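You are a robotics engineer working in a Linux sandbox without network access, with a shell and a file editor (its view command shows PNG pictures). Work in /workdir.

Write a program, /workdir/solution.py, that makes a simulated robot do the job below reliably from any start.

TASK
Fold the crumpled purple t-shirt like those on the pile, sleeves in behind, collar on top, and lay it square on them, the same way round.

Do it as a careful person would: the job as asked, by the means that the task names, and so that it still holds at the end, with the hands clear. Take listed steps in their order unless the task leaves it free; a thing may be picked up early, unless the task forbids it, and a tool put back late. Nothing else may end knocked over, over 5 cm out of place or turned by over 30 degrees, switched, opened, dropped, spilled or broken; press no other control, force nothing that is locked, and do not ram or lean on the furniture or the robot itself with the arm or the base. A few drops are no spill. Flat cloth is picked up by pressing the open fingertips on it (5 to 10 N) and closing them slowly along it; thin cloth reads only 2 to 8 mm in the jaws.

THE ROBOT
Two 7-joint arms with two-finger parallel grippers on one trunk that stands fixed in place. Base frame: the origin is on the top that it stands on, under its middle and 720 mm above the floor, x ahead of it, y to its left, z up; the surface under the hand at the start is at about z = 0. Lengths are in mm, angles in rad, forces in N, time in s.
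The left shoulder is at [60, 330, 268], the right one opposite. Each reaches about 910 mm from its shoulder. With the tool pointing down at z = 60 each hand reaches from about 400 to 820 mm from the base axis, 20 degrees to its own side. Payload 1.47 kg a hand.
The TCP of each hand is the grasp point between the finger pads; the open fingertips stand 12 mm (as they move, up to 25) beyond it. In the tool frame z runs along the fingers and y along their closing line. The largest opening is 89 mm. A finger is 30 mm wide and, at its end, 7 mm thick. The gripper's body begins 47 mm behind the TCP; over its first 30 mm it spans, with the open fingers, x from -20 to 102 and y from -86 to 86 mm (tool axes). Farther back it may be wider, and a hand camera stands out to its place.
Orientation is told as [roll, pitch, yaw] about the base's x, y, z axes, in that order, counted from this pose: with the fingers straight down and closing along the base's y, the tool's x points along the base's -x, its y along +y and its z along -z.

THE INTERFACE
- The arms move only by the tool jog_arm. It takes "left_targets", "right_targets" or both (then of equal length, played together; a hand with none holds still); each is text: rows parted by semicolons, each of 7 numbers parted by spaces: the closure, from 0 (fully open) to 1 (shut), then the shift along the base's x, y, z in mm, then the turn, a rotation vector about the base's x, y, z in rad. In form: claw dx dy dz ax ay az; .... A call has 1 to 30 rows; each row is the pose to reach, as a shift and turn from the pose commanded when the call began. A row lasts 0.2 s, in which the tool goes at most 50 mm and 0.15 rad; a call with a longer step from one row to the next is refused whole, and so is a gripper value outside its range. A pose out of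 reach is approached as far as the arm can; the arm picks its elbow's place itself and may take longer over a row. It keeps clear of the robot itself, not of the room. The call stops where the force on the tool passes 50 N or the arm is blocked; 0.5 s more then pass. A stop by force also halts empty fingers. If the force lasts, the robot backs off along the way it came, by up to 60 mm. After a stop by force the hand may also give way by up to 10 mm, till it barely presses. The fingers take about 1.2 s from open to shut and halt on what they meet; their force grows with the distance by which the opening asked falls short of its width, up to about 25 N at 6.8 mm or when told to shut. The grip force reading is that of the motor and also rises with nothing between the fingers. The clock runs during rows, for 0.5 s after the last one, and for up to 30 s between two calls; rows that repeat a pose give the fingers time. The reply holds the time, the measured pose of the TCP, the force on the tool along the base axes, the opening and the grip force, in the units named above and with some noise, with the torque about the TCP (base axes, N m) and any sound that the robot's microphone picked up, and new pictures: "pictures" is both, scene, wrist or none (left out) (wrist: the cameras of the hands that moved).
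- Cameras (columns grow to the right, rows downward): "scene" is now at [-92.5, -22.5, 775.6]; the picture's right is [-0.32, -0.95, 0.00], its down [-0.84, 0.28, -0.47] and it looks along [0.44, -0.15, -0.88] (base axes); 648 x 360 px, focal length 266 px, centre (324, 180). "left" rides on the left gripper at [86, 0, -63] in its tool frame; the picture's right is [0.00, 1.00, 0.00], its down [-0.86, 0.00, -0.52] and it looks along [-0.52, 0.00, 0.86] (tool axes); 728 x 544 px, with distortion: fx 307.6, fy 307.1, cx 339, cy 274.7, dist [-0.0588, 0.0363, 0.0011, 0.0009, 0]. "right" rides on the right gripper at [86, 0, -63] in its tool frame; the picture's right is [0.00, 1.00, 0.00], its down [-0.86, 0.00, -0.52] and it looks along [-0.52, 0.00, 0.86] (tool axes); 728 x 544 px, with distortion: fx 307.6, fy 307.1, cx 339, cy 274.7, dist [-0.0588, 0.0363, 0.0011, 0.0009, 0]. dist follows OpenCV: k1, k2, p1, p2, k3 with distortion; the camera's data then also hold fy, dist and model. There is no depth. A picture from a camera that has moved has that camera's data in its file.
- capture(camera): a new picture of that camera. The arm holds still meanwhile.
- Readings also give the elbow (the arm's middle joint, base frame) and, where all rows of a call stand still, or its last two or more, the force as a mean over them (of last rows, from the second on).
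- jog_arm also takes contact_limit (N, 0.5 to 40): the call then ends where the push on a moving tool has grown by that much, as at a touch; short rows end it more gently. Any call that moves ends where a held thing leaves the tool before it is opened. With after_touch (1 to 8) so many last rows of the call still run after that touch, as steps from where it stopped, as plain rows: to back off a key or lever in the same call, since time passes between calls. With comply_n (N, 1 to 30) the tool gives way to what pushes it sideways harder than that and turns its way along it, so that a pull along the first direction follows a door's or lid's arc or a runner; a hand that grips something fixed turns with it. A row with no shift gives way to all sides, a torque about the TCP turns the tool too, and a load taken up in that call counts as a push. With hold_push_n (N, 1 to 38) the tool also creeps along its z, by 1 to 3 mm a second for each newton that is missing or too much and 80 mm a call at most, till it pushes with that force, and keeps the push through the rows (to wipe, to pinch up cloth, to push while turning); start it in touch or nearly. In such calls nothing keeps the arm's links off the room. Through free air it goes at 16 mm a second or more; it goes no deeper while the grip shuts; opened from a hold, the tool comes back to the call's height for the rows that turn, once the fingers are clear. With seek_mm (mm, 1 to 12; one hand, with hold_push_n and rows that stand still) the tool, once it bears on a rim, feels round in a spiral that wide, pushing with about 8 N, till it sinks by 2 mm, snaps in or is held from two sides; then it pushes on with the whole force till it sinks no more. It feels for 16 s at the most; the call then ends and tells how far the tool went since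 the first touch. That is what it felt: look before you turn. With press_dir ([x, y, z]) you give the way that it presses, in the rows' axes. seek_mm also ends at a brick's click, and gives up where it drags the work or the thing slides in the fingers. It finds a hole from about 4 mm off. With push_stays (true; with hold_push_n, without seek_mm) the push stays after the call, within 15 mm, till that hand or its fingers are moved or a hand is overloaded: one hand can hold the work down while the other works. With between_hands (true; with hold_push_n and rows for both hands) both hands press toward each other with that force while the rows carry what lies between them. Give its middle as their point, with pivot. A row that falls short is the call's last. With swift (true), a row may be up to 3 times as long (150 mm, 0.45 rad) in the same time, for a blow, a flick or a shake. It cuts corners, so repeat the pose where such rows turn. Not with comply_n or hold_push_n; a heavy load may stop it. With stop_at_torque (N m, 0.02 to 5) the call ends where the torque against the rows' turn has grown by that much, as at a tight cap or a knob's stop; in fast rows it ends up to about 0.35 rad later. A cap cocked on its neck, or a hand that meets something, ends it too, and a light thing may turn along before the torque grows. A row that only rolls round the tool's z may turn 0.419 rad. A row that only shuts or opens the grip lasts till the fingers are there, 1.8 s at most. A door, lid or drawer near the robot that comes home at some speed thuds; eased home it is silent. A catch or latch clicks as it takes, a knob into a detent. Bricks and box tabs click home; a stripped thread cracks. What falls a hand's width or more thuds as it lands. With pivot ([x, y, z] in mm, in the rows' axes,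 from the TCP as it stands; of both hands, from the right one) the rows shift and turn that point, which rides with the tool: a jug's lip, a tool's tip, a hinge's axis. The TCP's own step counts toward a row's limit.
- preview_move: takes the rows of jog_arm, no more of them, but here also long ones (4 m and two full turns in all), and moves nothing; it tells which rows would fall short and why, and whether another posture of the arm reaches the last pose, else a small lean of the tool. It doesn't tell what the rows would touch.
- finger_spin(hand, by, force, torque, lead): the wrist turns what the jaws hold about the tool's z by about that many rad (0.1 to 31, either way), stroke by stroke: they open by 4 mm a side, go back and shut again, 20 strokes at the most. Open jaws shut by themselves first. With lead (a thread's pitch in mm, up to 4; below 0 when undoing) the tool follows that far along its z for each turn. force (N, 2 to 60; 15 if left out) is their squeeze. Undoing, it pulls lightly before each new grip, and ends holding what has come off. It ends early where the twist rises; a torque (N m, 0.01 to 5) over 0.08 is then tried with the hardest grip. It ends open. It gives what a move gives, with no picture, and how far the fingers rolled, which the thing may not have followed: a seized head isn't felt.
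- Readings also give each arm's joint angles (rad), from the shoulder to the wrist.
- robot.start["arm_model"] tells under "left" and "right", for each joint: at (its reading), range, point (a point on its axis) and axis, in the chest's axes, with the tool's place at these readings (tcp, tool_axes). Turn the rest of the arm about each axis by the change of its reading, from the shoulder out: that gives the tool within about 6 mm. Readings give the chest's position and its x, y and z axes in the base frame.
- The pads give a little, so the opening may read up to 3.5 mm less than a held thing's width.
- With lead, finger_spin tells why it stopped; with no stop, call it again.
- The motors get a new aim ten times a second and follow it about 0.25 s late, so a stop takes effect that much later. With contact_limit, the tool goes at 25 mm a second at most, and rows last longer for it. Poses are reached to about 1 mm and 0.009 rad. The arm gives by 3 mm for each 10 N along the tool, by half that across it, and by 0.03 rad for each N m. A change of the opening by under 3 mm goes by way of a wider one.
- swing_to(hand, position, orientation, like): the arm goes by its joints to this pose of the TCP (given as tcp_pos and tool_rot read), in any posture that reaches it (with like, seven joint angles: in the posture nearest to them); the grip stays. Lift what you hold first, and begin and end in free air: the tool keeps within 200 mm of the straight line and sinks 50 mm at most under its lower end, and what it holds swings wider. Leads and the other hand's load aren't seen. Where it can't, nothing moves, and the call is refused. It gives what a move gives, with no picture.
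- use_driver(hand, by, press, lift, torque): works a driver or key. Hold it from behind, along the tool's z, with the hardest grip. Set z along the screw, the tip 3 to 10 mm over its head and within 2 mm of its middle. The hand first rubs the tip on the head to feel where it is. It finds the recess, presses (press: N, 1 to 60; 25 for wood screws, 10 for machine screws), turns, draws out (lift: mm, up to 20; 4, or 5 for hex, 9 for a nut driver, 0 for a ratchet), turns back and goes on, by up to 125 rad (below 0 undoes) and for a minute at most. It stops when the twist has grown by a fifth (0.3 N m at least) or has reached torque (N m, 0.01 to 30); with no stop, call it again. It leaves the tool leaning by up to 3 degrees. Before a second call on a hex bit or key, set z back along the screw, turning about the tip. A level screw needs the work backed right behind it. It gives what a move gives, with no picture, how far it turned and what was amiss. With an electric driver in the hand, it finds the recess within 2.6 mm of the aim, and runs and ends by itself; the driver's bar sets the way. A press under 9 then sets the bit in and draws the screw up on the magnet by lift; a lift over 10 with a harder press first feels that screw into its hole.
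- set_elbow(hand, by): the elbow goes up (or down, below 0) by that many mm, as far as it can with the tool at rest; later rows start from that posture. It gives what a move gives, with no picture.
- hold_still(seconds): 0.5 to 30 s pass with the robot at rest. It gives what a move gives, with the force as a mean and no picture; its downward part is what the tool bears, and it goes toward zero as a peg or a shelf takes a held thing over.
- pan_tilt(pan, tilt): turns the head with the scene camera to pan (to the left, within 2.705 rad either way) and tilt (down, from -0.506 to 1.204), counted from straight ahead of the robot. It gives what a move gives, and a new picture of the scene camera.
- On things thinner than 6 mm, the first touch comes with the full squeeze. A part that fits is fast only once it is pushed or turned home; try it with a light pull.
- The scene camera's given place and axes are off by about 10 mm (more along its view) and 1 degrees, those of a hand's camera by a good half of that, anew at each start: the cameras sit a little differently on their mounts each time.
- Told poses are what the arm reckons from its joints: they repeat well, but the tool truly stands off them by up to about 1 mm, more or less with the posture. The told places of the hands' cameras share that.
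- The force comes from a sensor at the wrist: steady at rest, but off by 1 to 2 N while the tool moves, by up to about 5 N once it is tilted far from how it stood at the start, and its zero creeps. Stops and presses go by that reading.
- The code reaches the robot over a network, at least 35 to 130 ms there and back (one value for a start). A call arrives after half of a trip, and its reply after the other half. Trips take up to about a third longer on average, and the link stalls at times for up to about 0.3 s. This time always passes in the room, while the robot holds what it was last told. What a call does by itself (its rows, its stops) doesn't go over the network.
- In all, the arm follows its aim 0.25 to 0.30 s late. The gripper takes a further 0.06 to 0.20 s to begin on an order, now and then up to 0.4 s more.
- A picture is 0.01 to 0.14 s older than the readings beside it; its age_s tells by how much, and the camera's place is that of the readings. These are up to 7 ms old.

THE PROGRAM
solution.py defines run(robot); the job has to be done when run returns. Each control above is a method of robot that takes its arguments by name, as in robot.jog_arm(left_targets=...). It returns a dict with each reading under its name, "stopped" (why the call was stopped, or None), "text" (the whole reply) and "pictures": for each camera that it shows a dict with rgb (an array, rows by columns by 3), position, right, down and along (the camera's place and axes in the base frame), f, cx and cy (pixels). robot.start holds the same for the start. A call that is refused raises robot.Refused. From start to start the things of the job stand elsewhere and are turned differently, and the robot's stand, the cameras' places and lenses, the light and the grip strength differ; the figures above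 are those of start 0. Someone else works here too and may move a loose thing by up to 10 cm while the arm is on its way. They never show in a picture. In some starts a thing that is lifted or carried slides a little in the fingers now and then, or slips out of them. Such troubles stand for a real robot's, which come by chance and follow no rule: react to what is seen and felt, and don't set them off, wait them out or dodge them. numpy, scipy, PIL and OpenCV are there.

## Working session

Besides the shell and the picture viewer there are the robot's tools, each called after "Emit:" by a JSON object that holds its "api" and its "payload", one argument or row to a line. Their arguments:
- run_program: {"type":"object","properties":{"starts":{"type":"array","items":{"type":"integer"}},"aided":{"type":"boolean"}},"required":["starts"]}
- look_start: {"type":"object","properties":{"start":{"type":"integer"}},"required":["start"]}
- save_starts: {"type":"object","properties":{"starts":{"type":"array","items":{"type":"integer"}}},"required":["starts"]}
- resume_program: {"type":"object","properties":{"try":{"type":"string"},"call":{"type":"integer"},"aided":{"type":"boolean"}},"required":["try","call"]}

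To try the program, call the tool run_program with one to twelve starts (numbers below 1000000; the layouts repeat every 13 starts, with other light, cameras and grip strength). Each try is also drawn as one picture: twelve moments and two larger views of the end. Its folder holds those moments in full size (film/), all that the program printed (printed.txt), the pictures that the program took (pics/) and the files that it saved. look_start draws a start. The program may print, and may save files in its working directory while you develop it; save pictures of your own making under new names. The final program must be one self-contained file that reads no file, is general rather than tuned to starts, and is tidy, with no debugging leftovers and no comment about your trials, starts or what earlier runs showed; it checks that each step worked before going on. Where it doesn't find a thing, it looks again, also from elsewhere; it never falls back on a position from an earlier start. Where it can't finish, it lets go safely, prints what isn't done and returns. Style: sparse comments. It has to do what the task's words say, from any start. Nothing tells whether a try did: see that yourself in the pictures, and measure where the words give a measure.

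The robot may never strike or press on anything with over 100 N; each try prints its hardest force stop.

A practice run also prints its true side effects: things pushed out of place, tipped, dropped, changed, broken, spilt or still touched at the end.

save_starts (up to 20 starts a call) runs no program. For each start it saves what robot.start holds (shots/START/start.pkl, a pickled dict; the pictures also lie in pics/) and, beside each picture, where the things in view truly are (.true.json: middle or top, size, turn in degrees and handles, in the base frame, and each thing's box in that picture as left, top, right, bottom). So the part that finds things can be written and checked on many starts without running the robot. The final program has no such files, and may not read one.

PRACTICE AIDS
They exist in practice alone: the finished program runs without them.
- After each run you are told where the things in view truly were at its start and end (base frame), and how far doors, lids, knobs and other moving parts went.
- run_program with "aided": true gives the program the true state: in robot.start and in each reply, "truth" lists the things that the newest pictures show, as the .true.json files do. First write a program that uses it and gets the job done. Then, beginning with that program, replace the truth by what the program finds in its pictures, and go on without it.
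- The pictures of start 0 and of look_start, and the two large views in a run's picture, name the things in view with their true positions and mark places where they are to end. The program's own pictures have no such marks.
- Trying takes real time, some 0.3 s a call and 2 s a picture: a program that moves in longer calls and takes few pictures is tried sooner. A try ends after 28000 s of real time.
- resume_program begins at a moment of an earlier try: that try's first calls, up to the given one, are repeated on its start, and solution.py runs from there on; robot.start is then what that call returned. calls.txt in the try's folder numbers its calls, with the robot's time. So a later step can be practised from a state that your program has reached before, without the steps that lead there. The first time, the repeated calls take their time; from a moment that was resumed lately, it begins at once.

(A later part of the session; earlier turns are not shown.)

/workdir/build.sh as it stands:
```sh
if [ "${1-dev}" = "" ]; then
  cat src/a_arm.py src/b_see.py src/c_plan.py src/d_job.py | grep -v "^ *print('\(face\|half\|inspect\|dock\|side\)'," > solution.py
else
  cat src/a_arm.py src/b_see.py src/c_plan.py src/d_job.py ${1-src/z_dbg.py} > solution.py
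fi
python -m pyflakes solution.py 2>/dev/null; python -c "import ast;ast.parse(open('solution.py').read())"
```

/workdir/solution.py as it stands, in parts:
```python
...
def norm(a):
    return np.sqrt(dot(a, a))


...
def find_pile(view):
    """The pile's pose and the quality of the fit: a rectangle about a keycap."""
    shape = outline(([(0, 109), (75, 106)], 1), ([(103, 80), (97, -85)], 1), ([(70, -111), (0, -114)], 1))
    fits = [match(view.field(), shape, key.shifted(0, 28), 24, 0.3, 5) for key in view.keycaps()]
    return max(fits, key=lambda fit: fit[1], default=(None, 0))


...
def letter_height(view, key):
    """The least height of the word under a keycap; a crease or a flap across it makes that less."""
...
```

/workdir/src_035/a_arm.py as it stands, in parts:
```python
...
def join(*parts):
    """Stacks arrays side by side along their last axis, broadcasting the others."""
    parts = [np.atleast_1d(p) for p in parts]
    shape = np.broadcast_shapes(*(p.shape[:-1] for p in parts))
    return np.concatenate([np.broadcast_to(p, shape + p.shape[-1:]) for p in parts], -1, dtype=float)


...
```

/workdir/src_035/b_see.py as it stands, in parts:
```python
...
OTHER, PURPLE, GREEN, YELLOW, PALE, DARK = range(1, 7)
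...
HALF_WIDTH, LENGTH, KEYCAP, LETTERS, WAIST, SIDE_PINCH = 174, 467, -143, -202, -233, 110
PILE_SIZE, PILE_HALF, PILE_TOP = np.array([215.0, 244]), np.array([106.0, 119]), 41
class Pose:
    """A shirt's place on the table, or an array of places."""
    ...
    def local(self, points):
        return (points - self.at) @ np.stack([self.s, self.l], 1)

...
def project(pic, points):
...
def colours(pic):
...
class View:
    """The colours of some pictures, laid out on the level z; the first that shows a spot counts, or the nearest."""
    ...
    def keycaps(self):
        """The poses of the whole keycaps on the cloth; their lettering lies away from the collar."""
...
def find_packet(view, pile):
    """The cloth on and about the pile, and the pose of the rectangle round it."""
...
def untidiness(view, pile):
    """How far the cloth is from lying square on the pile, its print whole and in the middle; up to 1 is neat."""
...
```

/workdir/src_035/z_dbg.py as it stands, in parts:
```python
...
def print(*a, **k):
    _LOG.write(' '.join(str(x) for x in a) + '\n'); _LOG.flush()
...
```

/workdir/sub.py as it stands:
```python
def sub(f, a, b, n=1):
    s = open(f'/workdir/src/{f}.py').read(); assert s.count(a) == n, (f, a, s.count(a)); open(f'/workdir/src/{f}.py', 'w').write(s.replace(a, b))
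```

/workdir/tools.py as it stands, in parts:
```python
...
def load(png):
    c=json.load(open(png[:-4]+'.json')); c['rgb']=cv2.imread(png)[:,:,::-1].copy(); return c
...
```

View /workdir/v/a.png

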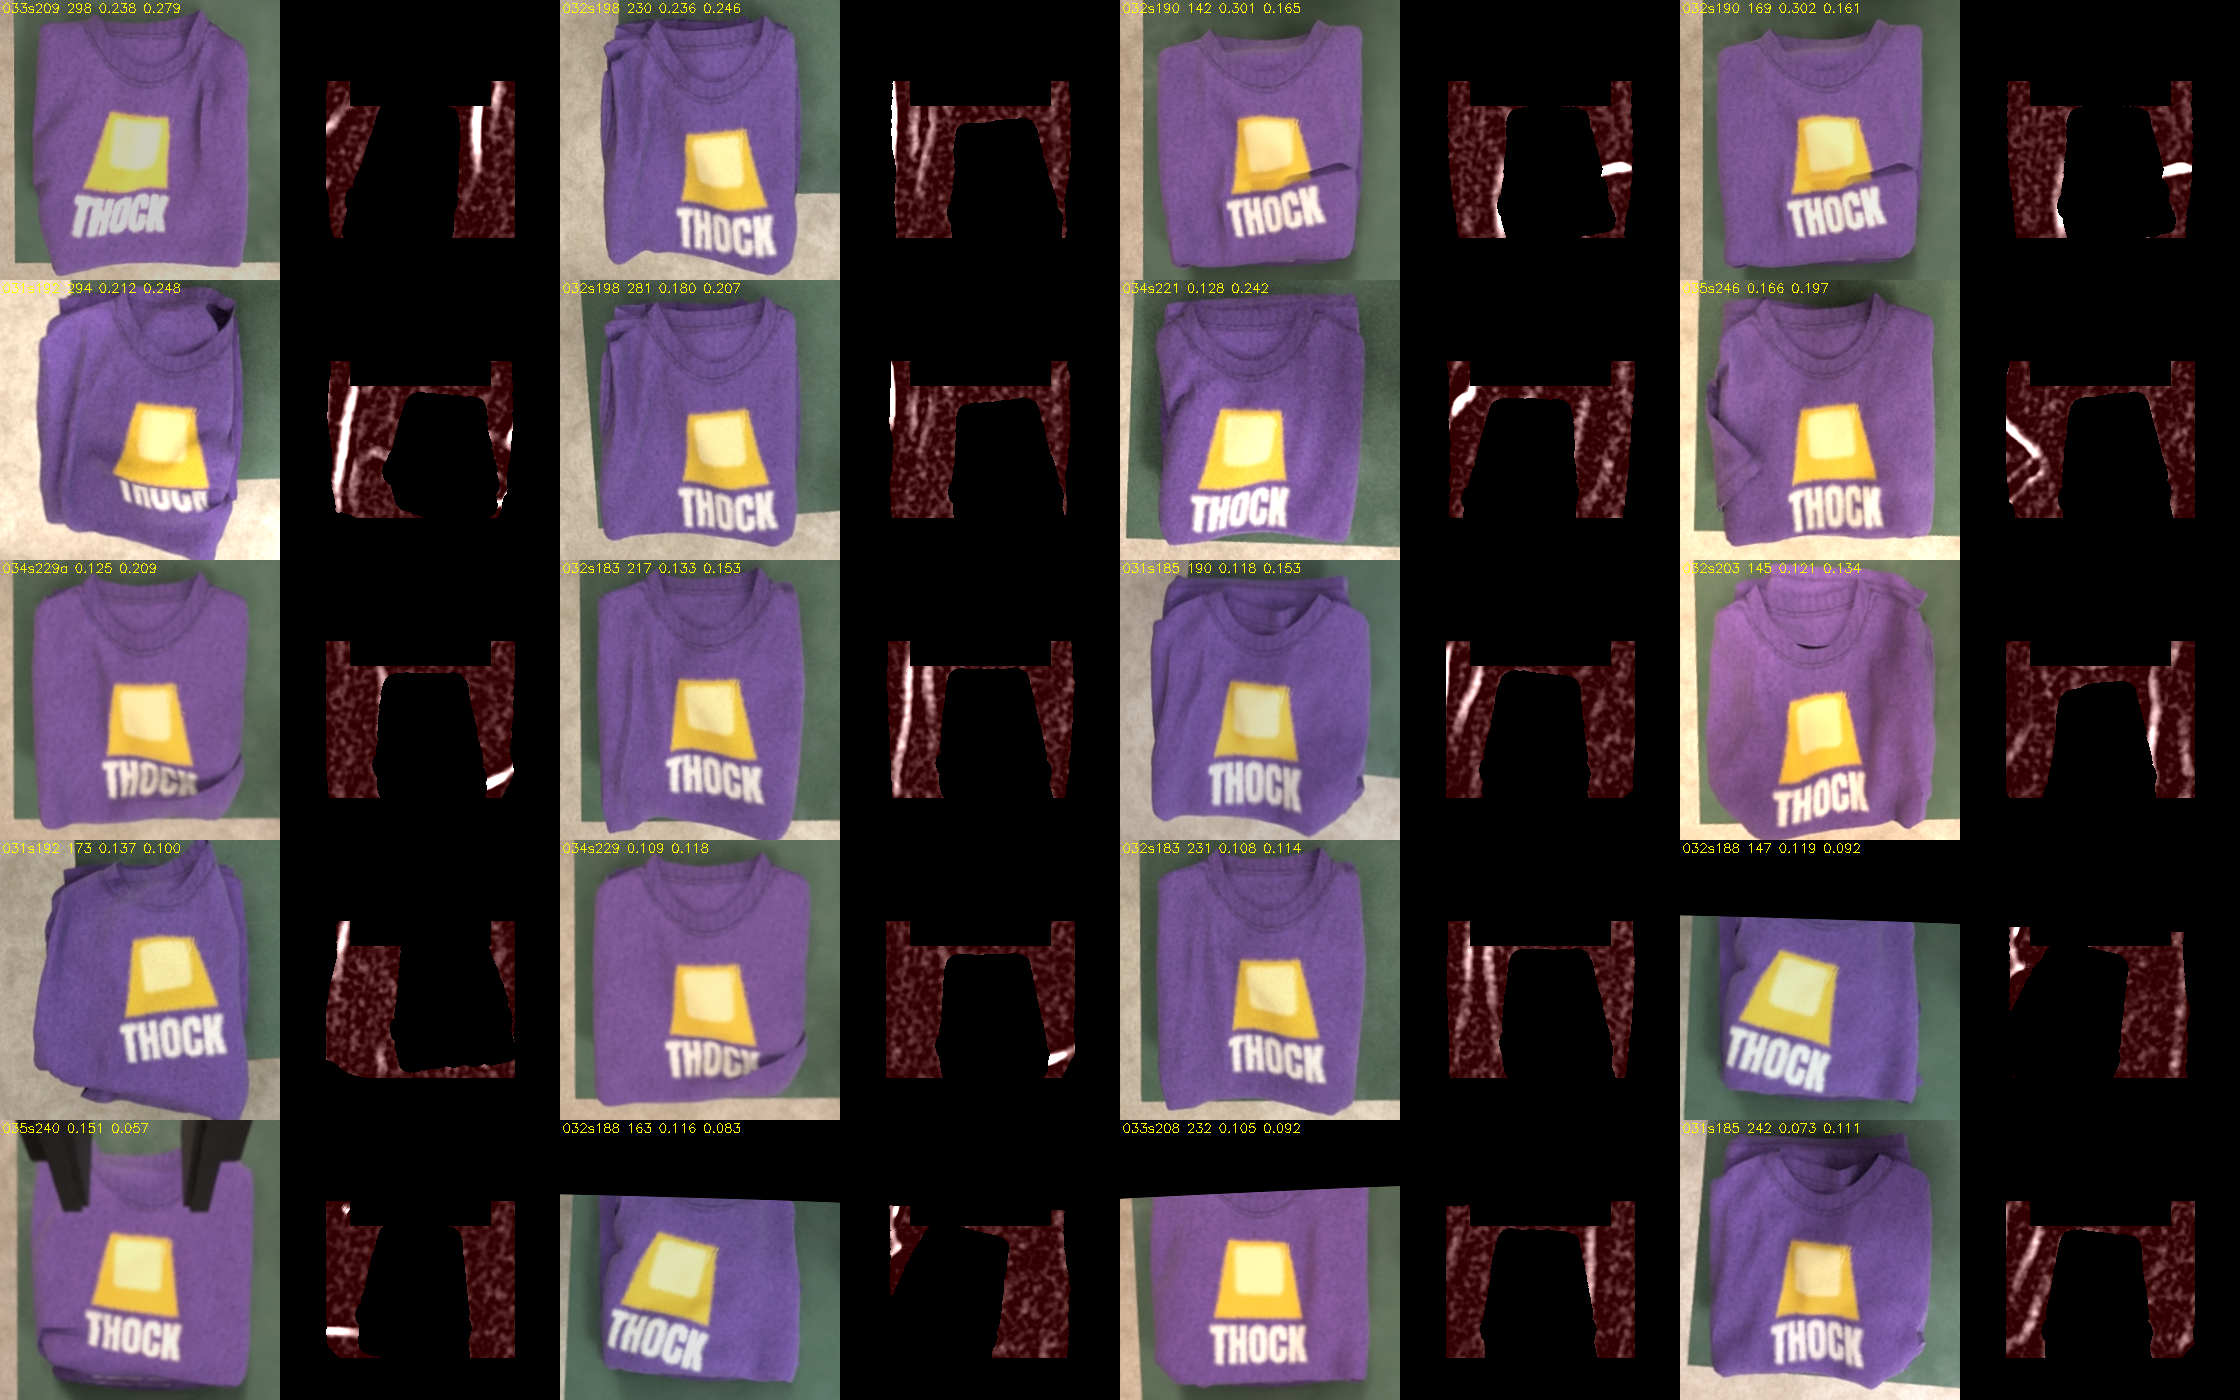

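```bash
cd /workdir; cat /tmp/r1.py; grep -n "def untidiness" -A60 src/b_see.py
```

```text
import sys,os; sys.path.insert(0,'/workdir')
from tins import *
Q=pickle.load(open('/tmp/pq.pkl','rb')); R=[]
def ridges(pic,pile,sig):
    s,l=np.meshgrid(np.arange(-140.,140),np.arange(140.,-140,-1))
    uv=project(pic,join(pile(s,l),PILE_TOP+20).astype(np.float32))
    rgb=cv2.remap(pic['rgb'],uv,None,cv2.INTER_LINEAR)
    plain=cv2.remap(colours(pic),uv,None,cv2.INTER_NEAREST); plain=(plain==PURPLE)|(plain==DARK)
    g=cv2.GaussianBlur(np.log(rgb.sum(2,dtype=np.float32)+20),(0,0),sig)
    hat=cv2.morphologyEx(g,cv2.MORPH_BLACKHAT,cv2.getStructuringElement(cv2.MORPH_ELLIPSE,(15,15)))
    zone=(cv2.distanceTransform(plain.astype(np.uint8),cv2.DIST_L2,5)>10)&(np.abs(s)<95)&(l>-98)&(l<np.where(np.abs(s)>70,60,35))
    return rgb,hat*zone,zone
for name,pics,at,ang in Q:
    pile=Pose(at,ang); rs=[ridges(p,pile,1.5) for p in pics]
    sc=[np.sort(h.ravel())[-150] for _,h,z in rs]; R.append((np.mean(sc),name,sc,rs))
R.sort(key=lambda r:-r[0]); ims=[]
print([(r[1],round(float(r[0]),3)) for r in R[:30]], np.median([r[0] for r in R]),len(R))
for m,name,sc,rs in R[:20]:
    rgb,h,z=rs[int(np.argmax(sc))]; im=np.clip(rgb[:,:,::-1]*(150/np.median(rgb[90:190,40:240].max(2))),0,255).astype(np.uint8)
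    cv2.putText(im,f'{name} {sc[0]:.3f} {sc[1]:.3f}',(2,12),0,.42,(0,255,255),1)
    ims+=[im,np.dstack([np.clip(h*1500,0,255).astype(np.uint8)]*2+[np.clip(h*1500+z*50,0,255).astype(np.uint8)])]
cv2.imwrite('v/a.png',grid(ims,8))
362:def untidiness(view, pile):
363-    """How far the cloth is from lying square on the pile, its print whole and in the middle; up to 1 is neat."""
364-    points, edges = GRID[view.cloth], []
365-    for turn in range(4):
366-        side = Pose(pile.at, pile.angle + turn * np.pi / 2)
367-        local = side.local(points)
368-        slope, height, _ = edge_line(view, side, 80)
369-        half = PILE_SIZE[1 - turn % 2] / 2
370-        edges.append((abs(local[:, 1].max() - half) / 21, abs(slope) / 0.15,
371-                      (local[:, 1] - slope * local[:, 0] - height).max() / (15 if turn else 24)))
372-    keys = [max(norm(pile.local(key.at) - [0, -20]) / 28, abs(wrap(key.angle - pile.angle)) / 0.23,
373-                (38 - letter_height(view, key)) / 10) for key in view.keycaps()]
374-    print('inspect', pile.local(points).min(0), pile.local(points).max(0), np.round(edges, 2).tolist(), keys)
375-    size = np.abs(np.ptp(pile.local(points), axis=0) - PILE_SIZE).max() / 24
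376-    return max(np.max(edges), size, min(keys, default=9))
377-
378-
379-def loose_ends(cloth, firm):
380-    """Places to pinch near the outline, if possible on firm ground; the thinnest and most outlying come first."""
381-    points, spots = GRID[cloth], GRID[cloth & firm if (cloth & firm).any() else cloth]
382-    ranked, ends = [], []
383-    for corner in cv2.convexHull(points)[:, 0]:
384-        distances = norm(spots - corner)
385-        bulk = (norm(points - corner) < 45).sum() * RES ** 2 / 25
386-        ranked.append((bulk - norm(corner - points.mean(0)) + 2 * distances.min(),
387-                       spots[distances < max(34, distances.min() + 12)].mean(0).astype(float)))
388-    for _, spot in sorted(ranked, key=lambda entry: entry[0]):
389-        if all(norm(spot - other) > 60 for other in ends):
390-            ends.append(spot)
391-    return ends
```

```bash
cd /workdir; grep -n "class View" -A110 src/b_see.py; grep -n "def view_packet" -A75 src/d_job.py; cat meas.py
```

```text
147:class View:
148-    """The colours of some pictures, laid out on the level z; the first that shows a spot counts, or the nearest."""
149-
150-    def __init__(self, pics, z, mosaic=False):
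151-        self.z, self.eyes = z, [np.asarray(pic['position']) for pic in pics]
152-        self.kind, best = np.zeros((NX, NY), np.uint8), np.full((NX, NY), np.inf)
153-        for pic, eye in zip(pics, self.eyes):
154-            uv = project(pic, np.dstack([GRID, np.full((NX, NY), z, np.float32)]))
155-            kind = cv2.remap(colours(pic), uv, None, cv2.INTER_NEAREST)
156-            hidden = morph((kind == 0) | morph(kind == DARK, cv2.MORPH_OPEN, 6), cv2.MORPH_DILATE, 4)
157-            distance = np.where(hidden, np.inf, mosaic * norm(GRID - eye[:2]))
158-            self.kind, best = np.where(distance < best, kind, self.kind), np.minimum(distance, best)
159-        self.blind = np.isinf(best)
160-        self.cloth = morph(self.kind == PURPLE, cv2.MORPH_OPEN, 2)
161-        printed = morph((self.kind == YELLOW) | (self.kind == PALE), cv2.MORPH_CLOSE, 8)
162-        printed |= morph(morph(self.kind == YELLOW, cv2.MORPH_OPEN, 2), cv2.MORPH_CLOSE, 30) & (self.kind != GREEN)
163-        for part in pieces(self.cloth, 3000):
164-            self.cloth |= printed & hull_mask(GRID[part])
165-        self.cloth = morph(self.cloth, cv2.MORPH_CLOSE, 6)
166-        self.yellow = morph(morph(self.cloth & (self.kind == YELLOW), cv2.MORPH_OPEN, 2), cv2.MORPH_CLOSE, 30)
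167-        self.white = self.cloth & (self.kind != PURPLE) & ~morph(self.yellow, cv2.MORPH_DILATE, 4)
168-
169-    def single_out(self, pile, table):
170-        """Keeps only the shirt, and blanks what the pile covers and what lies beyond the table."""
171-        foot = box(pile, PILE_HALF + 14)
172-        tops = [eye[:2] + (foot - eye[:2]) * (eye[2] - self.z) / (eye[2] - PILE_TOP) for eye in self.eyes]
173-        covered = hull_mask(np.vstack([foot, *tops]))
174-        inside = depth_in(table)
175-        parts = pieces(morph(self.cloth & (inside > np.where(self.kind == PURPLE, -80, 10)), cv2.MORPH_OPEN, 2), 6000)
176-        shirt = max(parts, key=lambda part: (part & ~covered).sum(), default=covered) & ~covered
177-        self.cloth = np.any([shirt & False] + pieces(shirt, 2000), 0)
178-        self.cuts = pieces(morph(self.cloth, cv2.MORPH_DILATE, 8) & self.blind & table & ~covered, 160)
179-        self.blind = self.blind | covered | ~(table | self.cloth)
180-        self.depth = depth_in(self.cloth)
181-        return self
182-
183-    def lacks(self, pile):
184-        """Whether the table shows where the pile should stand."""
185-        return (self.kind == GREEN)[hull_mask(box(pile, PILE_HALF - 20))].mean() > 0.06
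186-
187-    def field(self):
188-        return np.where(self.cloth, 1, np.where(self.blind, 0, -1)).astype(np.float32)
189-
190-    def words(self):
191-        """The poses of the whole words on the cloth; the keycap lies toward the collar."""
192-        poses = []
193-        for part in pieces(morph(morph(self.white, cv2.MORPH_OPEN, 2), cv2.MORPH_CLOSE, 8), 2000):
194-            centre, size, angle = cv2.minAreaRect(GRID[part])
195-            for turn in range(4):
196-                pose = Pose(centre, np.radians(angle + 90 * turn))
197-                if (24 < size[turn % 2] < 62 and 80 < size[1 - turn % 2] < 160
198-                        and sample(self.yellow, pose(*patch((32, 46), (28, 28)))).mean() > 0.5):
199-                    poses.append(pose)
200-        return poses
201-
202-    def keycaps(self):
203-        """The poses of the whole keycaps on the cloth; their lettering lies away from the collar."""
204-        poses, white = [], GRID[self.white]
205-        for key in (GRID[part].mean(0) for part in pieces(self.yellow, 3500)):
206-            letters = white[np.abs(norm(white - key) - 70) < 30]
207-            if len(letters) > 50:
208-                poses.append(Pose(key, bearing(key - letters.mean(0))))
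209-        return [pose for pose in poses if sample(self.cloth, pose.at)]
210-
211-
212-def outline(*parts):
213-    """Points, outward normals and weights along the right half's polylines and their mirror images."""
214-    rows = []
215-    for line, weight in parts:
216-        for a, b in zip(np.array(line[:-1], float), np.array(line[1:], float)):
217-            n = int(norm(b - a) / 12) + 1
218-            rows += [[*(a + (b - a) * (i + 0.5) / n), *perp(unit(b - a)), weight] for i in range(n)]
219-    return np.vstack([rows, np.array(rows) * [-1, 1, -1, 1, 1]])
220-
221-
222-def match(field, shape, guess, span, turn, slack):
223-    """The pose near the guess at which the shape lies best on the edges of the field, and how well."""
224-    pose, points, normals, weights = guess, shape[:, :2], shape[:, 2:4], shape[:, 4]
225-    for step, slack, span, turn in ((8.0, 10, span, turn), (2.0, slack, 10, 0.07)):
226-        soft = cv2.GaussianBlur(field, (0, 0), 0.6 * slack / RES + 0.5)
227-        shifts = np.arange(-span, span + 0.1, step)
228-        places = pose.at + np.stack(np.meshgrid(shifts, shifts), -1).reshape(-1, 1, 2)
229-        best = -9
230-        for angle in pose.angle + np.arange(-turn, turn + 1e-6, step / 150):
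231-            inside, outside = (Pose((0, 0), angle)(*(points + k * (slack + 2) * normals).T) for k in (-1, 1))
232-            score = (sample(soft, places + inside) - sample(soft, places + outside)) @ weights / weights.sum() / 2
233-            if score.max() > best:
234-                best, found = score.max(), Pose(places[score.argmax(), 0], angle)
235-        pose = found
236-    return pose, best
237-
238-
239-def edge_line(view, pose, half):
240-    """Slope, height and roughness of the cloth's edge toward the pose's l, where it shows over s within half."""
241-    (s, l), across = pose.local(GRID[view.cloth]).T, np.linspace(-half, half, 15)
242-    tops = np.array([l[np.abs(s - a) < 4].max(initial=-999) for a in across])
243-    seen = ~sample(view.blind, pose(across, tops + 5))
244-    seen |= seen.sum() < 6
245-    slope, height = theilslopes(tops[seen], across[seen], method='joint')[:2]
246-    return slope, height, np.sort(np.abs(tops - slope * across - height) * seen)[-3]
247-
248-
249-def find_pile(view):
250-    """The pile's pose and the quality of the fit: a rectangle about a keycap."""
251-    shape = outline(([(0, 109), (75, 106)], 1), ([(103, 80), (97, -85)], 1), ([(70, -111), (0, -114)], 1))
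252-    fits = [match(view.field(), shape, key.shifted(0, 28), 24, 0.3, 5) for key in view.keycaps()]
253-    return max(fits, key=lambda fit: fit[1], default=(None, 0))
254-
255-
256-def uncovered(view, points):
257-    """The share of these points at which no cloth lies."""
431:    def view_packet(self):
432-        """The top of the pile, each end seen from straight above, so that raised corners don't distort it."""
433-        pics = [self.look(box(self.pile.shifted(0, l), PILE_HALF + 15), PILE_TOP, 380)[0] for l in (-110, 110)]
434-        return View(pics, PILE_TOP + 14, mosaic=True)
435-
436-    def inspect(self, limit=1):
437-        """Whether the shirt lies neatly on the pile; if not, it is taken off again."""
438-        view = self.view_packet()
439-        view.cloth, pose = find_packet(view, self.pile)
440-        if view.lacks(self.pile):
441-            self.pile = pose
442-        if untidiness(view, self.pile) <= limit:
443-            return True
444-        print('the shirt does not lie neatly on the pile')
445-        self.laid_by, self.trails_due = [], 2
446-        self.trail(view, [self.pile(s, l) for l in (-75, -20) for s in (65, -65)], PILE_TOP + 8)
447-        return False
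448-
449-    def pat(self):
450-        """Presses down the two corners of the fold."""
451-        for side in (1, -1):
452-            spot, cameras = self.pile(side * 78, -88), np.arange(12) * np.pi / 6
453-            hand, state = min(((h, one(h, spot, PILE_TOP + 30, c)) for h in BOTH for c in cameras),
454-                              key=lambda choice: effort(choice[:1], choice[1:]))
455-            self.body.travel(raised(state, 120))
456-            self.body.glide((hand,), [raised(state, 45), state], 0.7, step=25)
457-            self.body.grip((hand,), [0.7] * 8, hold_push_n=5)
458-            self.body.glide((hand,), [raised(state, 120)], step=45)
459-
460-    def return_pile(self):
461-        """Pushes the pile back the way it came, and square to how it stood."""
462-        for axis in self.pushes[::-1] * 2:
463-            square, way = Pose(self.pile.at, self.home.angle), -self.home.local(self.pile.at)
464-            distance = way[axis] - 4 * np.sign(way[axis])
465-            if abs(distance) > 18 and min(push_cost(h, square, axis, distance) for h in BOTH) < 2 * HARDEST:
466-                self.pile = square
467-                self.push(axis, distance, np.clip(way[1 - axis], -abs(distance) / 12, abs(distance) / 12))
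468-        if self.pushes and norm(self.pile.at - self.home.at) < 40:
469-            self.pushes = []
470-
471-    def tidy_up(self):
472-        self.return_pile()
473-        if self.pushes:
474-            raise Failed('the pile is not back in its place')
475-
476-    def set_down(self, hand):
477-        """Lowers what hangs from one hand onto a free part of the table."""
478-        room, cameras = self.room(), np.arange(12) * np.pi / 6
479-        merit = np.min([room.inside, room.clear, room.off_pile], 0).clip(max=170) - norm(GRID - HANGING) / 2
480-        keys = np.array([one(hand, GRID.reshape(-1, 2)[merit.argmax()], z, cameras) for z in (480, 40)])
481-        above, state = keys[:, effort((hand,), keys, pinch=False).argmin()]
482-        self.body.travel(np.where(column(np.equal(BOTH, hand)), self.body.state(), ASIDE), detour=False)
483-        self.body.travel(above, detour=False)
484-        self.body.glide((hand,), [state])
485-        self.expected, self.laid_by, self.trails_due, self.on_pile = None, [], 2, False
486-        self.release((hand,))
487-
488-    def recover(self):
489-        """Lets go of the shirt over the table, and lifts the hands clear."""
490-        body, heights = self.body, self.body.state()[:, 2]
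491-        loads = [body.read(h, 'finger_gap') * (body.claws[h] > 0.9 and heights[h] > 100) for h in BOTH]
492-        order = np.argsort(loads)
493-        for hand in order:
494-            try:
495-                if hand == order[-1] and loads[hand] > THINNEST / 2:
496-                    self.set_down(hand)
497-                elif body.claws[hand] > 0.9 or heights[hand] < 120:
498-                    self.release((hand,))
499-            except TROUBLES as trouble:
500-                print(trouble)
501-
502-    def work(self):
503-        """Each round takes the furthest step that the shirt's state allows and that hasn't kept failing."""
504-        steps = ((self.make_room, 1), (self.fold_sides, 2), (self.fold_half, 2), (self.flatten, 3), (self.spread, 3),
505-                 (self.trail, ROUNDS))
506-        tries = np.zeros(len(steps))
# meas.py out run  (true end poses of the pile's top shirt from ends_RUN.json; null = not told)
import sys,glob,json
from tools import *
exec(''.join(open(f'src/{n}.py').read() for n in ('a_arm','b_see')).replace("print('","(lambda *a:0)('"))
out,run=sys.argv[1:3]; E=json.load(open(f'ends_{run}.json')); ims=[]
for k,e in E.items():
    d=f'runs/{run}_start{k}'; fs=[f for f in sorted(glob.glob(d+'/pics/*.png')) if 'scene' not in f]
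    err=mount_errors([(int('right' in f),load(f)) for f in fs[:8]]); get=lambda f:remounted(load(f),err[int('right' in f)])
    pics=[get(f) for f in fs[-2:]]; v=View(pics,55,mosaic=True)
    if e: P=Pose(e[:2],np.radians(e[2]+90))
    else:
        # pile hidden at the end: measure at the first look after laying, against the pile as seen just before
        for i in range(len(fs)-6,8,-1):
            P,q=find_pile(View([get(fs[i])],35))
            if q>0.5 and not (View([get(fs[i])],35).cloth&0).any() and norm(np.array(get(fs[i])['position'][:2])-P.at)<120 and get(fs[i])['position'][2]<400: break
        print('  pile from',fs[i][-13:],P.at.round(),round(np.degrees(P.angle)-90),'packet from',fs[i+2][-13:],fs[i+3][-13:])
        pics=[get(f) for f in fs[i+2:i+4]]; v=View(pics,55,mosaic=True)
    v.cloth,pose=find_packet(v,P); L=P.local(GRID[v.cloth]); key=v.keycaps()[0]
    edges=np.r_[-L.min(0),L.max(0)]-np.r_[PILE_SIZE,PILE_SIZE]/2; stick=[]
    for t in range(4):
        side=Pose(P.at,P.angle+t*np.pi/2); lo=side.local(GRID[v.cloth]); sl,h,_=edge_line(v,side,80); stick.append((lo[:,1]-sl*lo[:,0]-h).max())
    print(k,'size',np.ptp(L,axis=0).round(),'edges l,fold,r,collar',edges.round(),'stick',np.round(stick),'turn %.0f'%np.degrees(wrap(pose.angle-P.angle)),'key',P.local(key.at).round(),'%.0f'%np.degrees(wrap(key.angle-P.angle)),'u %.2f'%untidiness(v,P))
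    r=0.75; u=np.arange(-180,180,r); S,Lg=np.meshgrid(u,-u); pts=join(P(S,Lg),55).astype(np.float32)
    ab=[cv2.remap(p['rgb'],project(p,pts),None,cv2.INTER_CUBIC)[:,:,::-1] for p in pics]
    dist=[norm(pts[...,:2]-p['position'][:2])+1e4*(a.max(2)==0) for p,a in zip(pics,ab)]
    im=np.where((dist[0]<dist[1])[...,None],*ab); im=np.clip(im*(150/np.median(im[140:340,140:340].max(2))),0,255).astype(np.uint8)
    for sx in (-1,1):
        for sy in (-1,1): cv2.drawMarker(im,(int((180+sx*107.5)/r),int((180+sy*122)/r)),(0,255,255),0,12)
    cv2.putText(im,f's{k}',(3,14),0,0.5,(0,255,255),1); ims.append(im)
cv2.imwrite(out,grid(ims,4))
```

```bash
cd /workdir; sed -n 500,570p src/d_job.py; sed -n 335,378p src/b_see.py; cat tins.py; sed -n 1,40p src/b_see.py
```

```text
                print(trouble)

    def work(self):
        """Each round takes the furthest step that the shirt's state allows and that hasn't kept failing."""
        steps = ((self.make_room, 1), (self.fold_sides, 2), (self.fold_half, 2), (self.flatten, 3), (self.spread, 3),
                 (self.trail, ROUNDS))
        tries = np.zeros(len(steps))
        for _ in range(ROUNDS if self.pile else 0):
            try:
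                if not self.on_pile:
                    view = self.find_shirt()
                    if view is None and self.inspect():
                        print('the shirt was not found')
                        break
                    for rank, (step, limit) in enumerate(steps if view else ()):
                        tries[rank] += 1
                        if tries[rank] <= limit and step(view):
                            tries[:rank], self.last_step, self.shunned = 0, step, []
                            break
                        tries[rank] -= 1
                if self.on_pile and self.inspect():
                    self.return_pile()
                    self.pat()
                    if self.inspect(1.2):
                        return
            except TROUBLES as trouble:
                print(trouble)
                self.setbacks += 1
                self.recover()
        raise Failed('the shirt is not folded')


def run(robot):
    job = Job(robot)
    for stage, tries in ((job.survey, 3), (job.work, 1), (job.tidy_up, 2), (lambda: job.body.travel(ASIDE), 2)):
        for attempt in range(1, tries + 1):
            try:
                stage()
                break
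            except TROUBLES as trouble:
                print(trouble if attempt < tries else f'Not done: {trouble}')
                job.recover()
        top, band = l[np.abs(s) < 110].max(), s[np.abs(l - fold - 25) < 8]
        print('half', fold, top, rough, skew, band.min(initial=0), band.max(initial=0), s.min(), s.max())
        shoulders = {side: l[np.abs(s - side * SIDE_PINCH) < 4].max(initial=fold) for side in SIDES}
        if (rough < 11 and abs(skew) < 0.145 and 228 < top - fold < 265 and -19 < top < 24
                and min(band.max(initial=0), -band.min(initial=0)) > 125 and min(shoulders.values()) > -40):
            return pose, fold, top, shoulders
    return None


def find_packet(view, pile):
    """The cloth on and about the pile, and the pose of the rectangle round it."""
    parts = [part for part in pieces(view.cloth, 20000) if sample(part, box(pile, PILE_HALF / 2)).any()]
    if not parts:
        raise Failed('the pile was not seen')
    centre, _, angle = cv2.minAreaRect(GRID[parts[0]])
    return parts[0], Pose(centre, pile.angle + wrap(4 * (np.radians(angle) - pile.angle)) / 4)


def letter_height(view, key):
    """The least height of the word under a keycap; a crease or a flap across it makes that less."""
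    spots = key.local(GRID[morph(view.white, cv2.MORPH_OPEN, 2)])
    s, l = spots[(np.abs(spots - [0, LETTERS - KEYCAP]) < [70, 35]).all(1)].T
    bounds = np.linspace(s.min(initial=-40), s.max(initial=40), 6)
    letters = [l[(s >= a) & (s <= b)] for a, b in zip(bounds, bounds[1:])]
    return min(np.ptp(letter) if len(letter) else 0 for letter in letters)


def untidiness(view, pile):
    """How far the cloth is from lying square on the pile, its print whole and in the middle; up to 1 is neat."""
    points, edges = GRID[view.cloth], []
    for turn in range(4):
        side = Pose(pile.at, pile.angle + turn * np.pi / 2)
        local = side.local(points)
        slope, height, _ = edge_line(view, side, 80)
        half = PILE_SIZE[1 - turn % 2] / 2
        edges.append((abs(local[:, 1].max() - half) / 21, abs(slope) / 0.15,
                      (local[:, 1] - slope * local[:, 0] - height).max() / (15 if turn else 24)))
    keys = [max(norm(pile.local(key.at) - [0, -20]) / 28, abs(wrap(key.angle - pile.angle)) / 0.23,
                (38 - letter_height(view, key)) / 10) for key in view.keycaps()]
    print('inspect', pile.local(points).min(0), pile.local(points).max(0), np.round(edges, 2).tolist(), keys)
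    size = np.abs(np.ptp(pile.local(points), axis=0) - PILE_SIZE).max() / 24
    return max(np.max(edges), size, min(keys, default=9))


import sys,re,glob,json,pickle
from tools import *
exec(''.join(open(f'src/{n}.py').read() for n in ('a_arm','b_see')))
def packets(runs):
  for d in sorted(d for r in runs for d in glob.glob(f'runs/{r}_start*')):
    T=open(d+'/log.txt').read(); m=re.search(r'mount_errors \[\[(.*?)\]\n \[(.*?)\]\]',T)
    err=np.array([[float(x) for x in g.split()] for g in m.groups()])/[57,57,57,1,1,1]
    pics=sorted(glob.glob(d+'/pics/*.png')); nums=[int(p.split('/')[-1][:3]) for p in pics if 'scene' not in p]; caps=[x for x in nums if nums.count(x)==1]
    got=[]; cnt=0
    LL=T.split('\n')
    for il,l in enumerate(LL):
        if l.startswith('VIEW'): vf=[[p for p in pics if int(p.split('/')[-1][:3])==n][-1] for n in got[-int(l.split()[-1]):]]; vp=pile
        if '>> taken' in l and not any(x.startswith(('SNAP two wag','SNAP pull')) for x in LL[il+1:il+5]): got.append(caps.pop(0))
        m=re.match(r'   truth pile (\[.*\]) (.*)',l)
        if m and eval(m.group(1))[2]>20: pile=Pose(eval(m.group(1))[:2],np.radians(float(m.group(2))+90))
        if 'own_corners' in l: tr=eval(l.strip()[6:])
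        if l.startswith('DID fold_sides'): cnt=2
        if l.startswith('inspect') and cnt:
            cnt-=1
            fs=[[p for p in pics if int(p.split('/')[-1][:3])==n][-1] for n in got[-2:]]
            yield d[5:].replace('_start','s')+f' {got[-1]}',[remounted(load(f),err[int('right' in f)]) for f in fs],pile,tr,cnt,[remounted(load(f),err[int('right' in f)]) for f in vf],vp
if __name__=='__main__':
  _p=print
  for name,pics,pile,tr,cnt,vpics,vp in packets(sys.argv[1:]):
    if cnt==0: continue
    v=View(pics,PILE_TOP+14,mosaic=True); v.cloth,pose=find_packet(v,pile)
    print=lambda *a:0
    hv=View(vpics,6).single_out(vp,np.ones((NX,NY),bool)); h=find_half(hv); hs=None
    if h:
        P,fold,top,_=h; s_,l_=P.local(GRID[hv.cloth]).T; hs=np.round([fold,top,*[l_[np.abs(s_-k*110)<4].max() for k in SIDES],100*wrap(P.angle-hv.keycaps()[0].angle),edge_line(hv,P.reversed(),140)[2]]).astype(int)
    u=untidiness(v,pile); C=pile.local(np.array(tr['corners'])[:,:2])
    _p(name.ljust(12),'u %.2f'%u,[(*pile.local(k.at).round().astype(int).tolist(),round(float(wrap(k.angle-pile.angle)),2)) for k in v.keycaps()],'true',C.min(0).round(),C.max(0).round(),'N',pile.local(np.array(tr['neck'][:2])).round(),tr['top_z'],tr['lies_open'],hs)


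RES, X0, Y0, NX, NY = 2.0, -200.0, -800.0, 600, 850
OTHER, PURPLE, GREEN, YELLOW, PALE, DARK = range(1, 7)
GRID = (np.dstack(np.meshgrid(np.arange(NX), np.arange(NY), indexing='ij')) * RES + [X0, Y0]).astype(np.float32)

# The shirt's pattern: s runs across it, l toward the collar, from the middle of the neck points.
COLLAR = np.array([(8, -17), (22, -15), (34, -13), (45, -9), (51, -6), (56, -3), (62, -8), (68, -13), (78, -18)])
SHOULDER = np.array([(95, -25), (112, -33), (130, -40), (145, -46)])
SLEEVE = np.array([(170, -58), (200, -77), (228, -100), (255, -120), (243, -150), (228, -180)])
HALF_WIDTH, LENGTH, KEYCAP, LETTERS, WAIST, SIDE_PINCH = 174, 467, -143, -202, -233, 110
PILE_SIZE, PILE_HALF, PILE_TOP = np.array([215.0, 244]), np.array([106.0, 119]), 41


class Pose:
    """A shirt's place on the table, or an array of places."""

    def __init__(self, at, angle):
        self.at, self.angle = np.asarray(at, float), angle
        self.l = heading(angle)
        self.s = -perp(self.l)

    def __call__(self, s, l):
        return self.at + column(s) * self.s + column(l) * self.l

    def reversed(self):
        return Pose(self.at, self.angle + np.pi)

    def local(self, points):
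        return (points - self.at) @ np.stack([self.s, self.l], 1)

    def shifted(self, s, l):
        return Pose(self(s, l), self.angle)


def project(pic, points):
    d = points - np.asarray(pic['position'], np.float32)
    x, y, z = (d @ np.asarray(pic[k], np.float32) for k in ('right', 'down', 'along'))
    x, y = x / np.maximum(z, 1), y / np.maximum(z, 1)
    k1, k2, p1, p2, _ = pic.get('dist', [0] * 5)
```

```bash
cd /workdir; cat > /tmp/r2.py <<'EOF'
import sys,os; sys.path.insert(0,'/workdir')
from tins import *
Q=pickle.load(open('/tmp/pq.pkl','rb')); R=[]
def creases(pic,pile,dark):
    s,l=np.meshgrid(np.arange(-140.,140),np.arange(140.,-140,-1))
    uv=project(pic,join(pile(s,l),PILE_TOP+20).astype(np.float32))
    rgb=cv2.remap(pic['rgb'],uv,None,cv2.INTER_LINEAR)
    plain=cv2.remap(colours(pic),uv,None,cv2.INTER_NEAREST); 
    plain=((plain==PURPLE)|(plain==DARK)) if dark else cv2.morphologyEx((plain==PURPLE).astype(np.uint8),cv2.MORPH_CLOSE,np.ones((9,9),np.uint8))*((plain==PURPLE)|(plain==DARK))
    g=cv2.GaussianBlur(np.log(rgb.sum(2,dtype=np.float32)+20),(0,0),1.5)
    hat=cv2.morphologyEx(g,cv2.MORPH_BLACKHAT,cv2.getStructuringElement(cv2.MORPH_ELLIPSE,(15,15)))
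    zone=(cv2.distanceTransform(plain.astype(np.uint8),cv2.DIST_L2,5)>10)&(np.abs(s)<95)&(l>-98)&(l<np.where(np.abs(s)>70,60,35))
    return np.sort((hat*zone).ravel())[-150]
for name,pics,at,ang in Q:
    pile=Pose(at,ang)
    v=View(pics,PILE_TOP+14,mosaic=True); v.cloth,pose=find_packet(v,pile)
    ks=v.keycaps()
    word=min([abs(pile.local(k(0,LETTERS-KEYCAP))[0]) for k in ks],default=99)
    R.append((name,round(float(untidiness(v,pile)),2),round(float(word)),*[round(float(np.mean([creases(p,pile,d) for p in pics])),3) for d in (1,0)]))
for r in sorted(R,key=lambda r:-r[3])[:25]: print(r)
print()
for r in sorted(R,key=lambda r:-r[2])[:25]: print(r)
print(len(R), sum(r[1]<=1 for r in R), sum(r[1]<=1 and r[2]<=24 and r[3]<=.15 for r in R))
EOF
time python /tmp/r2.py | grep -v "^inspect"
```

```text
('033s209 298', 1.03, 22, 0.258, 0.258)
('032s198 230', 0.71, 26, 0.241, 0.241)
('032s190 142', 0.64, 18, 0.233, 0.233)
('032s190 169', 0.57, 18, 0.232, 0.232)
('031s192 294', 1.83, 19, 0.23, 0.23)
('032s198 281', 0.82, 28, 0.194, 0.194)
('034s221', 0.52, 20, 0.185, 0.185)
('035s246', 0.63, 17, 0.181, 0.181)
('034s229a', 1.77, 4, 0.167, 0.167)
('032s183 217', 0.75, 14, 0.143, 0.143)
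('031s185 190', 0.31, 4, 0.135, 0.135)
('032s203 145', 1.23, 1, 0.127, 0.127)
('031s192 173', 2.11, 35, 0.119, 0.119)
('034s229', 1.49, 7, 0.114, 0.114)
('032s183 231', 0.75, 17, 0.111, 0.111)
('032s188 147', 1.19, 44, 0.105, 0.105)
('035s240', 0.58, 5, 0.104, 0.1)
('032s188 163', 1.19, 43, 0.099, 0.099)
('033s208 232', 0.42, 1, 0.099, 0.099)
('031s185 242', 0.42, 2, 0.092, 0.092)
('033s213 445', 0.43, 8, 0.083, 0.083)
('033s208 248', 0.4, 1, 0.08, 0.08)
('034s222', 0.6, 22, 0.08, 0.08)
('033s220 189', 1.03, 4, 0.079, 0.072)
('031s178 204', 0.74, 21, 0.078, 0.078)

('032s188 147', 1.19, 44, 0.105, 0.105)
('032s188 163', 1.19, 43, 0.099, 0.099)
('035s242', 0.98, 40, 0.074, 0.074)
('031s192 173', 2.11, 35, 0.119, 0.119)
('032s198 281', 0.82, 28, 0.194, 0.194)
('032s198 230', 0.71, 26, 0.241, 0.241)
('035s244', 0.69, 26, 0.046, 0.046)
('031s178 257', 0.65, 22, 0.048, 0.046)
('033s209 298', 1.03, 22, 0.258, 0.258)
('033s212 142', 0.67, 22, 0.043, 0.043)
('034s222', 0.6, 22, 0.08, 0.08)
('031s172 218', 0.72, 21, 0.049, 0.049)
('031s178 204', 0.74, 21, 0.078, 0.078)
('031s179 197', 0.64, 21, 0.048, 0.048)
('031s181 158', 3.01, 21, 0.069, 0.069)
('033s212 127', 0.67, 21, 0.048, 0.048)
('033s215 144', 0.54, 20, 0.044, 0.044)
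('033s217 185', 0.55, 20, 0.047, 0.046)
('034s221', 0.52, 20, 0.185, 0.185)
('031s172 272', 0.66, 19, 0.047, 0.047)
('031s192 294', 1.83, 19, 0.23, 0.23)
('032s203 308', 0.7, 19, 0.055, 0.055)
('033s215 186', 0.58, 19, 0.041, 0.04)
('034s230', 0.53, 19, 0.05, 0.048)
('031s171 132', 0.45, 18, 0.045, 0.045)
98 87 79
real	0m40.436s
user	0m37.232s
sys	0m1.274s
```

```bash
cd /workdir; cat > /tmp/ed.py <<'EOF'
import sys; sys.path.insert(0,'/workdir')
from sub import sub
sub('b_see', """        self.z, self.eyes = z, [np.asarray(pic['position']) for pic in pics]
""", """        self.z, self.pics, self.eyes = z, pics, [np.asarray(pic['position']) for pic in pics]
""")
sub('b_see', '''def untidiness(view, pile):
    """How far the cloth is from lying square on the pile, its print whole and in the middle; up to 1 is neat."""
''', '''def creasing(pic, pile):
    """The depth of the dark lines that creases and flaps draw on the plain cloth below the collar."""
    s, l = np.meshgrid(np.arange(-140.0, 140), np.arange(-140.0, 140))
    uv = project(pic, join(pile(s, l), PILE_TOP + 20).astype(np.float32))
    kind, rgb = cv2.remap(colours(pic), uv, None, cv2.INTER_NEAREST), cv2.remap(pic['rgb'], uv, None, cv2.INTER_LINEAR)
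    shade = cv2.GaussianBlur(np.log(rgb.sum(2, dtype=np.float32) + 20), (0, 0), 1.5)
    lines = cv2.morphologyEx(shade, cv2.MORPH_BLACKHAT, cv2.getStructuringElement(cv2.MORPH_ELLIPSE, (15, 15)))
    plain = cv2.distanceTransform(np.isin(kind, (PURPLE, DARK)).astype(np.uint8), cv2.DIST_L2, 5) > 10
    middle = (np.abs(s) < 95) & (l > -98) & (l < np.where(np.abs(s) > 70, 60, 35))
    return np.sort(lines * (plain & middle), axis=None)[-150]


def untidiness(view, pile):
    """How far the cloth is from lying smooth and square on the pile, its print in the middle; up to 1 is neat."""
''')
sub('b_see', """                (38 - letter_height(view, key)) / 10) for key in view.keycaps()]
""", """                abs(pile.local(key(0, LETTERS - KEYCAP))[0]) / 27, (38 - letter_height(view, key)) / 10)
            for key in view.keycaps()]
""")
sub('b_see', """    return max(np.max(edges), size, min(keys, default=9))
""", """    creases = np.mean([creasing(pic, pile) for pic in view.pics]) / 0.15
    return max(np.max(edges), size, creases, min(keys, default=9))
""")
EOF
python /tmp/ed.py; sh build.sh ""; awk 'length>120' solution.py; python -m pyflakes solution.py 2>&1 | head; diff final_035.py solution.py; grep -n "View(" solution.py
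cat > /tmp/r3.py <<'EOF'
import sys,os; sys.path.insert(0,'/workdir')
import importlib.util,pickle,glob,time,numpy as np
import solution as S
from tools import load
Q=pickle.load(open('/tmp/pq.pkl','rb')); out=[]
for name,pics,at,ang in Q:
    pile=S.Pose(at,ang); v=S.View(pics,S.PILE_TOP+14,mosaic=True); v.cloth,pose=S.find_packet(v,pile)
    t=time.time(); u=S.untidiness(v,pile); out.append((name,round(float(u),2)))
print(time.time()-t,[o for o in out if o[1]>0.85], sum(o[1]<=1 for o in out),len(out))
# the pile's own top shirt
res=[]
for d in sorted(glob.glob('runs/035_start*')):
    fs=[f for f in sorted(glob.glob(d+'/pics/*.png')) if 'scene' not in f]
    for f in fs[2:14]:
        p=load(f); P,q=S.find_pile(S.View([p],35))
        if P and q>0.6 and S.norm(np.array(p['position'][:2])-P.at)<150: res.append((d[-3:],round(float(S.creasing(p,P)),3))); break
print(res)
EOF
python /tmp/r3.py
```

```text
python3.13: No module named pyflakes
450c450
<         self.z, self.eyes = z, [np.asarray(pic['position']) for pic in pics]
---
>         self.z, self.pics, self.eyes = z, pics, [np.asarray(pic['position']) for pic in pics]
658a659,670
> def creasing(pic, pile):
>     """The depth of the dark lines that creases and flaps draw on the plain cloth below the collar."""
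>     s, l = np.meshgrid(np.arange(-140.0, 140), np.arange(-140.0, 140))
>     uv = project(pic, join(pile(s, l), PILE_TOP + 20).astype(np.float32))
>     kind, rgb = cv2.remap(colours(pic), uv, None, cv2.INTER_NEAREST), cv2.remap(pic['rgb'], uv, None, cv2.INTER_LINEAR)
>     shade = cv2.GaussianBlur(np.log(rgb.sum(2, dtype=np.float32) + 20), (0, 0), 1.5)
>     lines = cv2.morphologyEx(shade, cv2.MORPH_BLACKHAT, cv2.getStructuringElement(cv2.MORPH_ELLIPSE, (15, 15)))
>     plain = cv2.distanceTransform(np.isin(kind, (PURPLE, DARK)).astype(np.uint8), cv2.DIST_L2, 5) > 10
>     middle = (np.abs(s) < 95) & (l > -98) & (l < np.where(np.abs(s) > 70, 60, 35))
>     return np.sort(lines * (plain & middle), axis=None)[-150]
> 
> 
660c672
<     """How far the cloth is from lying square on the pile, its print whole and in the middle; up to 1 is neat."""
---
>     """How far the cloth is from lying smooth and square on the pile, its print in the middle; up to 1 is neat."""
670c682,683
<                 (38 - letter_height(view, key)) / 10) for key in view.keycaps()]
---
>                 abs(pile.local(key(0, LETTERS - KEYCAP))[0]) / 27, (38 - letter_height(view, key)) / 10)
>             for key in view.keycaps()]
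672c685,686
<     return max(np.max(edges), size, min(keys, default=9))
---
>     creases = np.mean([creasing(pic, pile) for pic in view.pics]) / 0.15
>     return max(np.max(edges), size, creases, min(keys, default=9))
956:        views = [View([pic], 0) for pic in pics]
973:        cloth = np.any([View([pic], 25).cloth for pic in pics], 0)
995:        pile, quality = max((find_pile(View([pic], 35)) for pic in pics), key=lambda fit: fit[1])
1009:            pose, quality = find_pile(View([pic], 35))
1026:                if View(pics[-1:], 35).lacks(self.pile):
1028:                view = View(pics, 6).single_out(self.pile, free)
1045:        bare = View([self.picture(hands[0])], view.z).kind == GREEN
1347:        return View(pics, PILE_TOP + 14, mosaic=True)
0.12503528594970703 [('031s177 200', 1.03), ('031s181 158', 3.01), ('031s185 190', 0.9), ('031s192 173', 2.11), ('031s192 294', 1.83), ('032s183 217', 0.95), ('032s188 147', 1.61), ('032s188 163', 1.6), ('032s190 142', 1.55), ('032s190 169', 1.54), ('032s198 230', 1.61), ('032s198 281', 1.29), ('032s203 145', 1.23), ('033s209 298', 1.72), ('033s213 331', 1.0), ('033s220 160', 1.0), ('033s220 189', 1.03), ('034s221', 1.24), ('034s224', 0.91), ('034s229', 1.49), ('034s229a', 1.77), ('035s242', 1.48), ('035s244', 0.98), ('035s246', 1.21)] 80 98
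[('235', 0.047), ('236', 0.036), ('237', 0.06), ('238', 0.041), ('239', 0.046), ('240', 0.046), ('241', 0.043), ('242', 0.044), ('243', 0.043), ('244', 0.044), ('245', 0.046), ('246', 0.049)]
```

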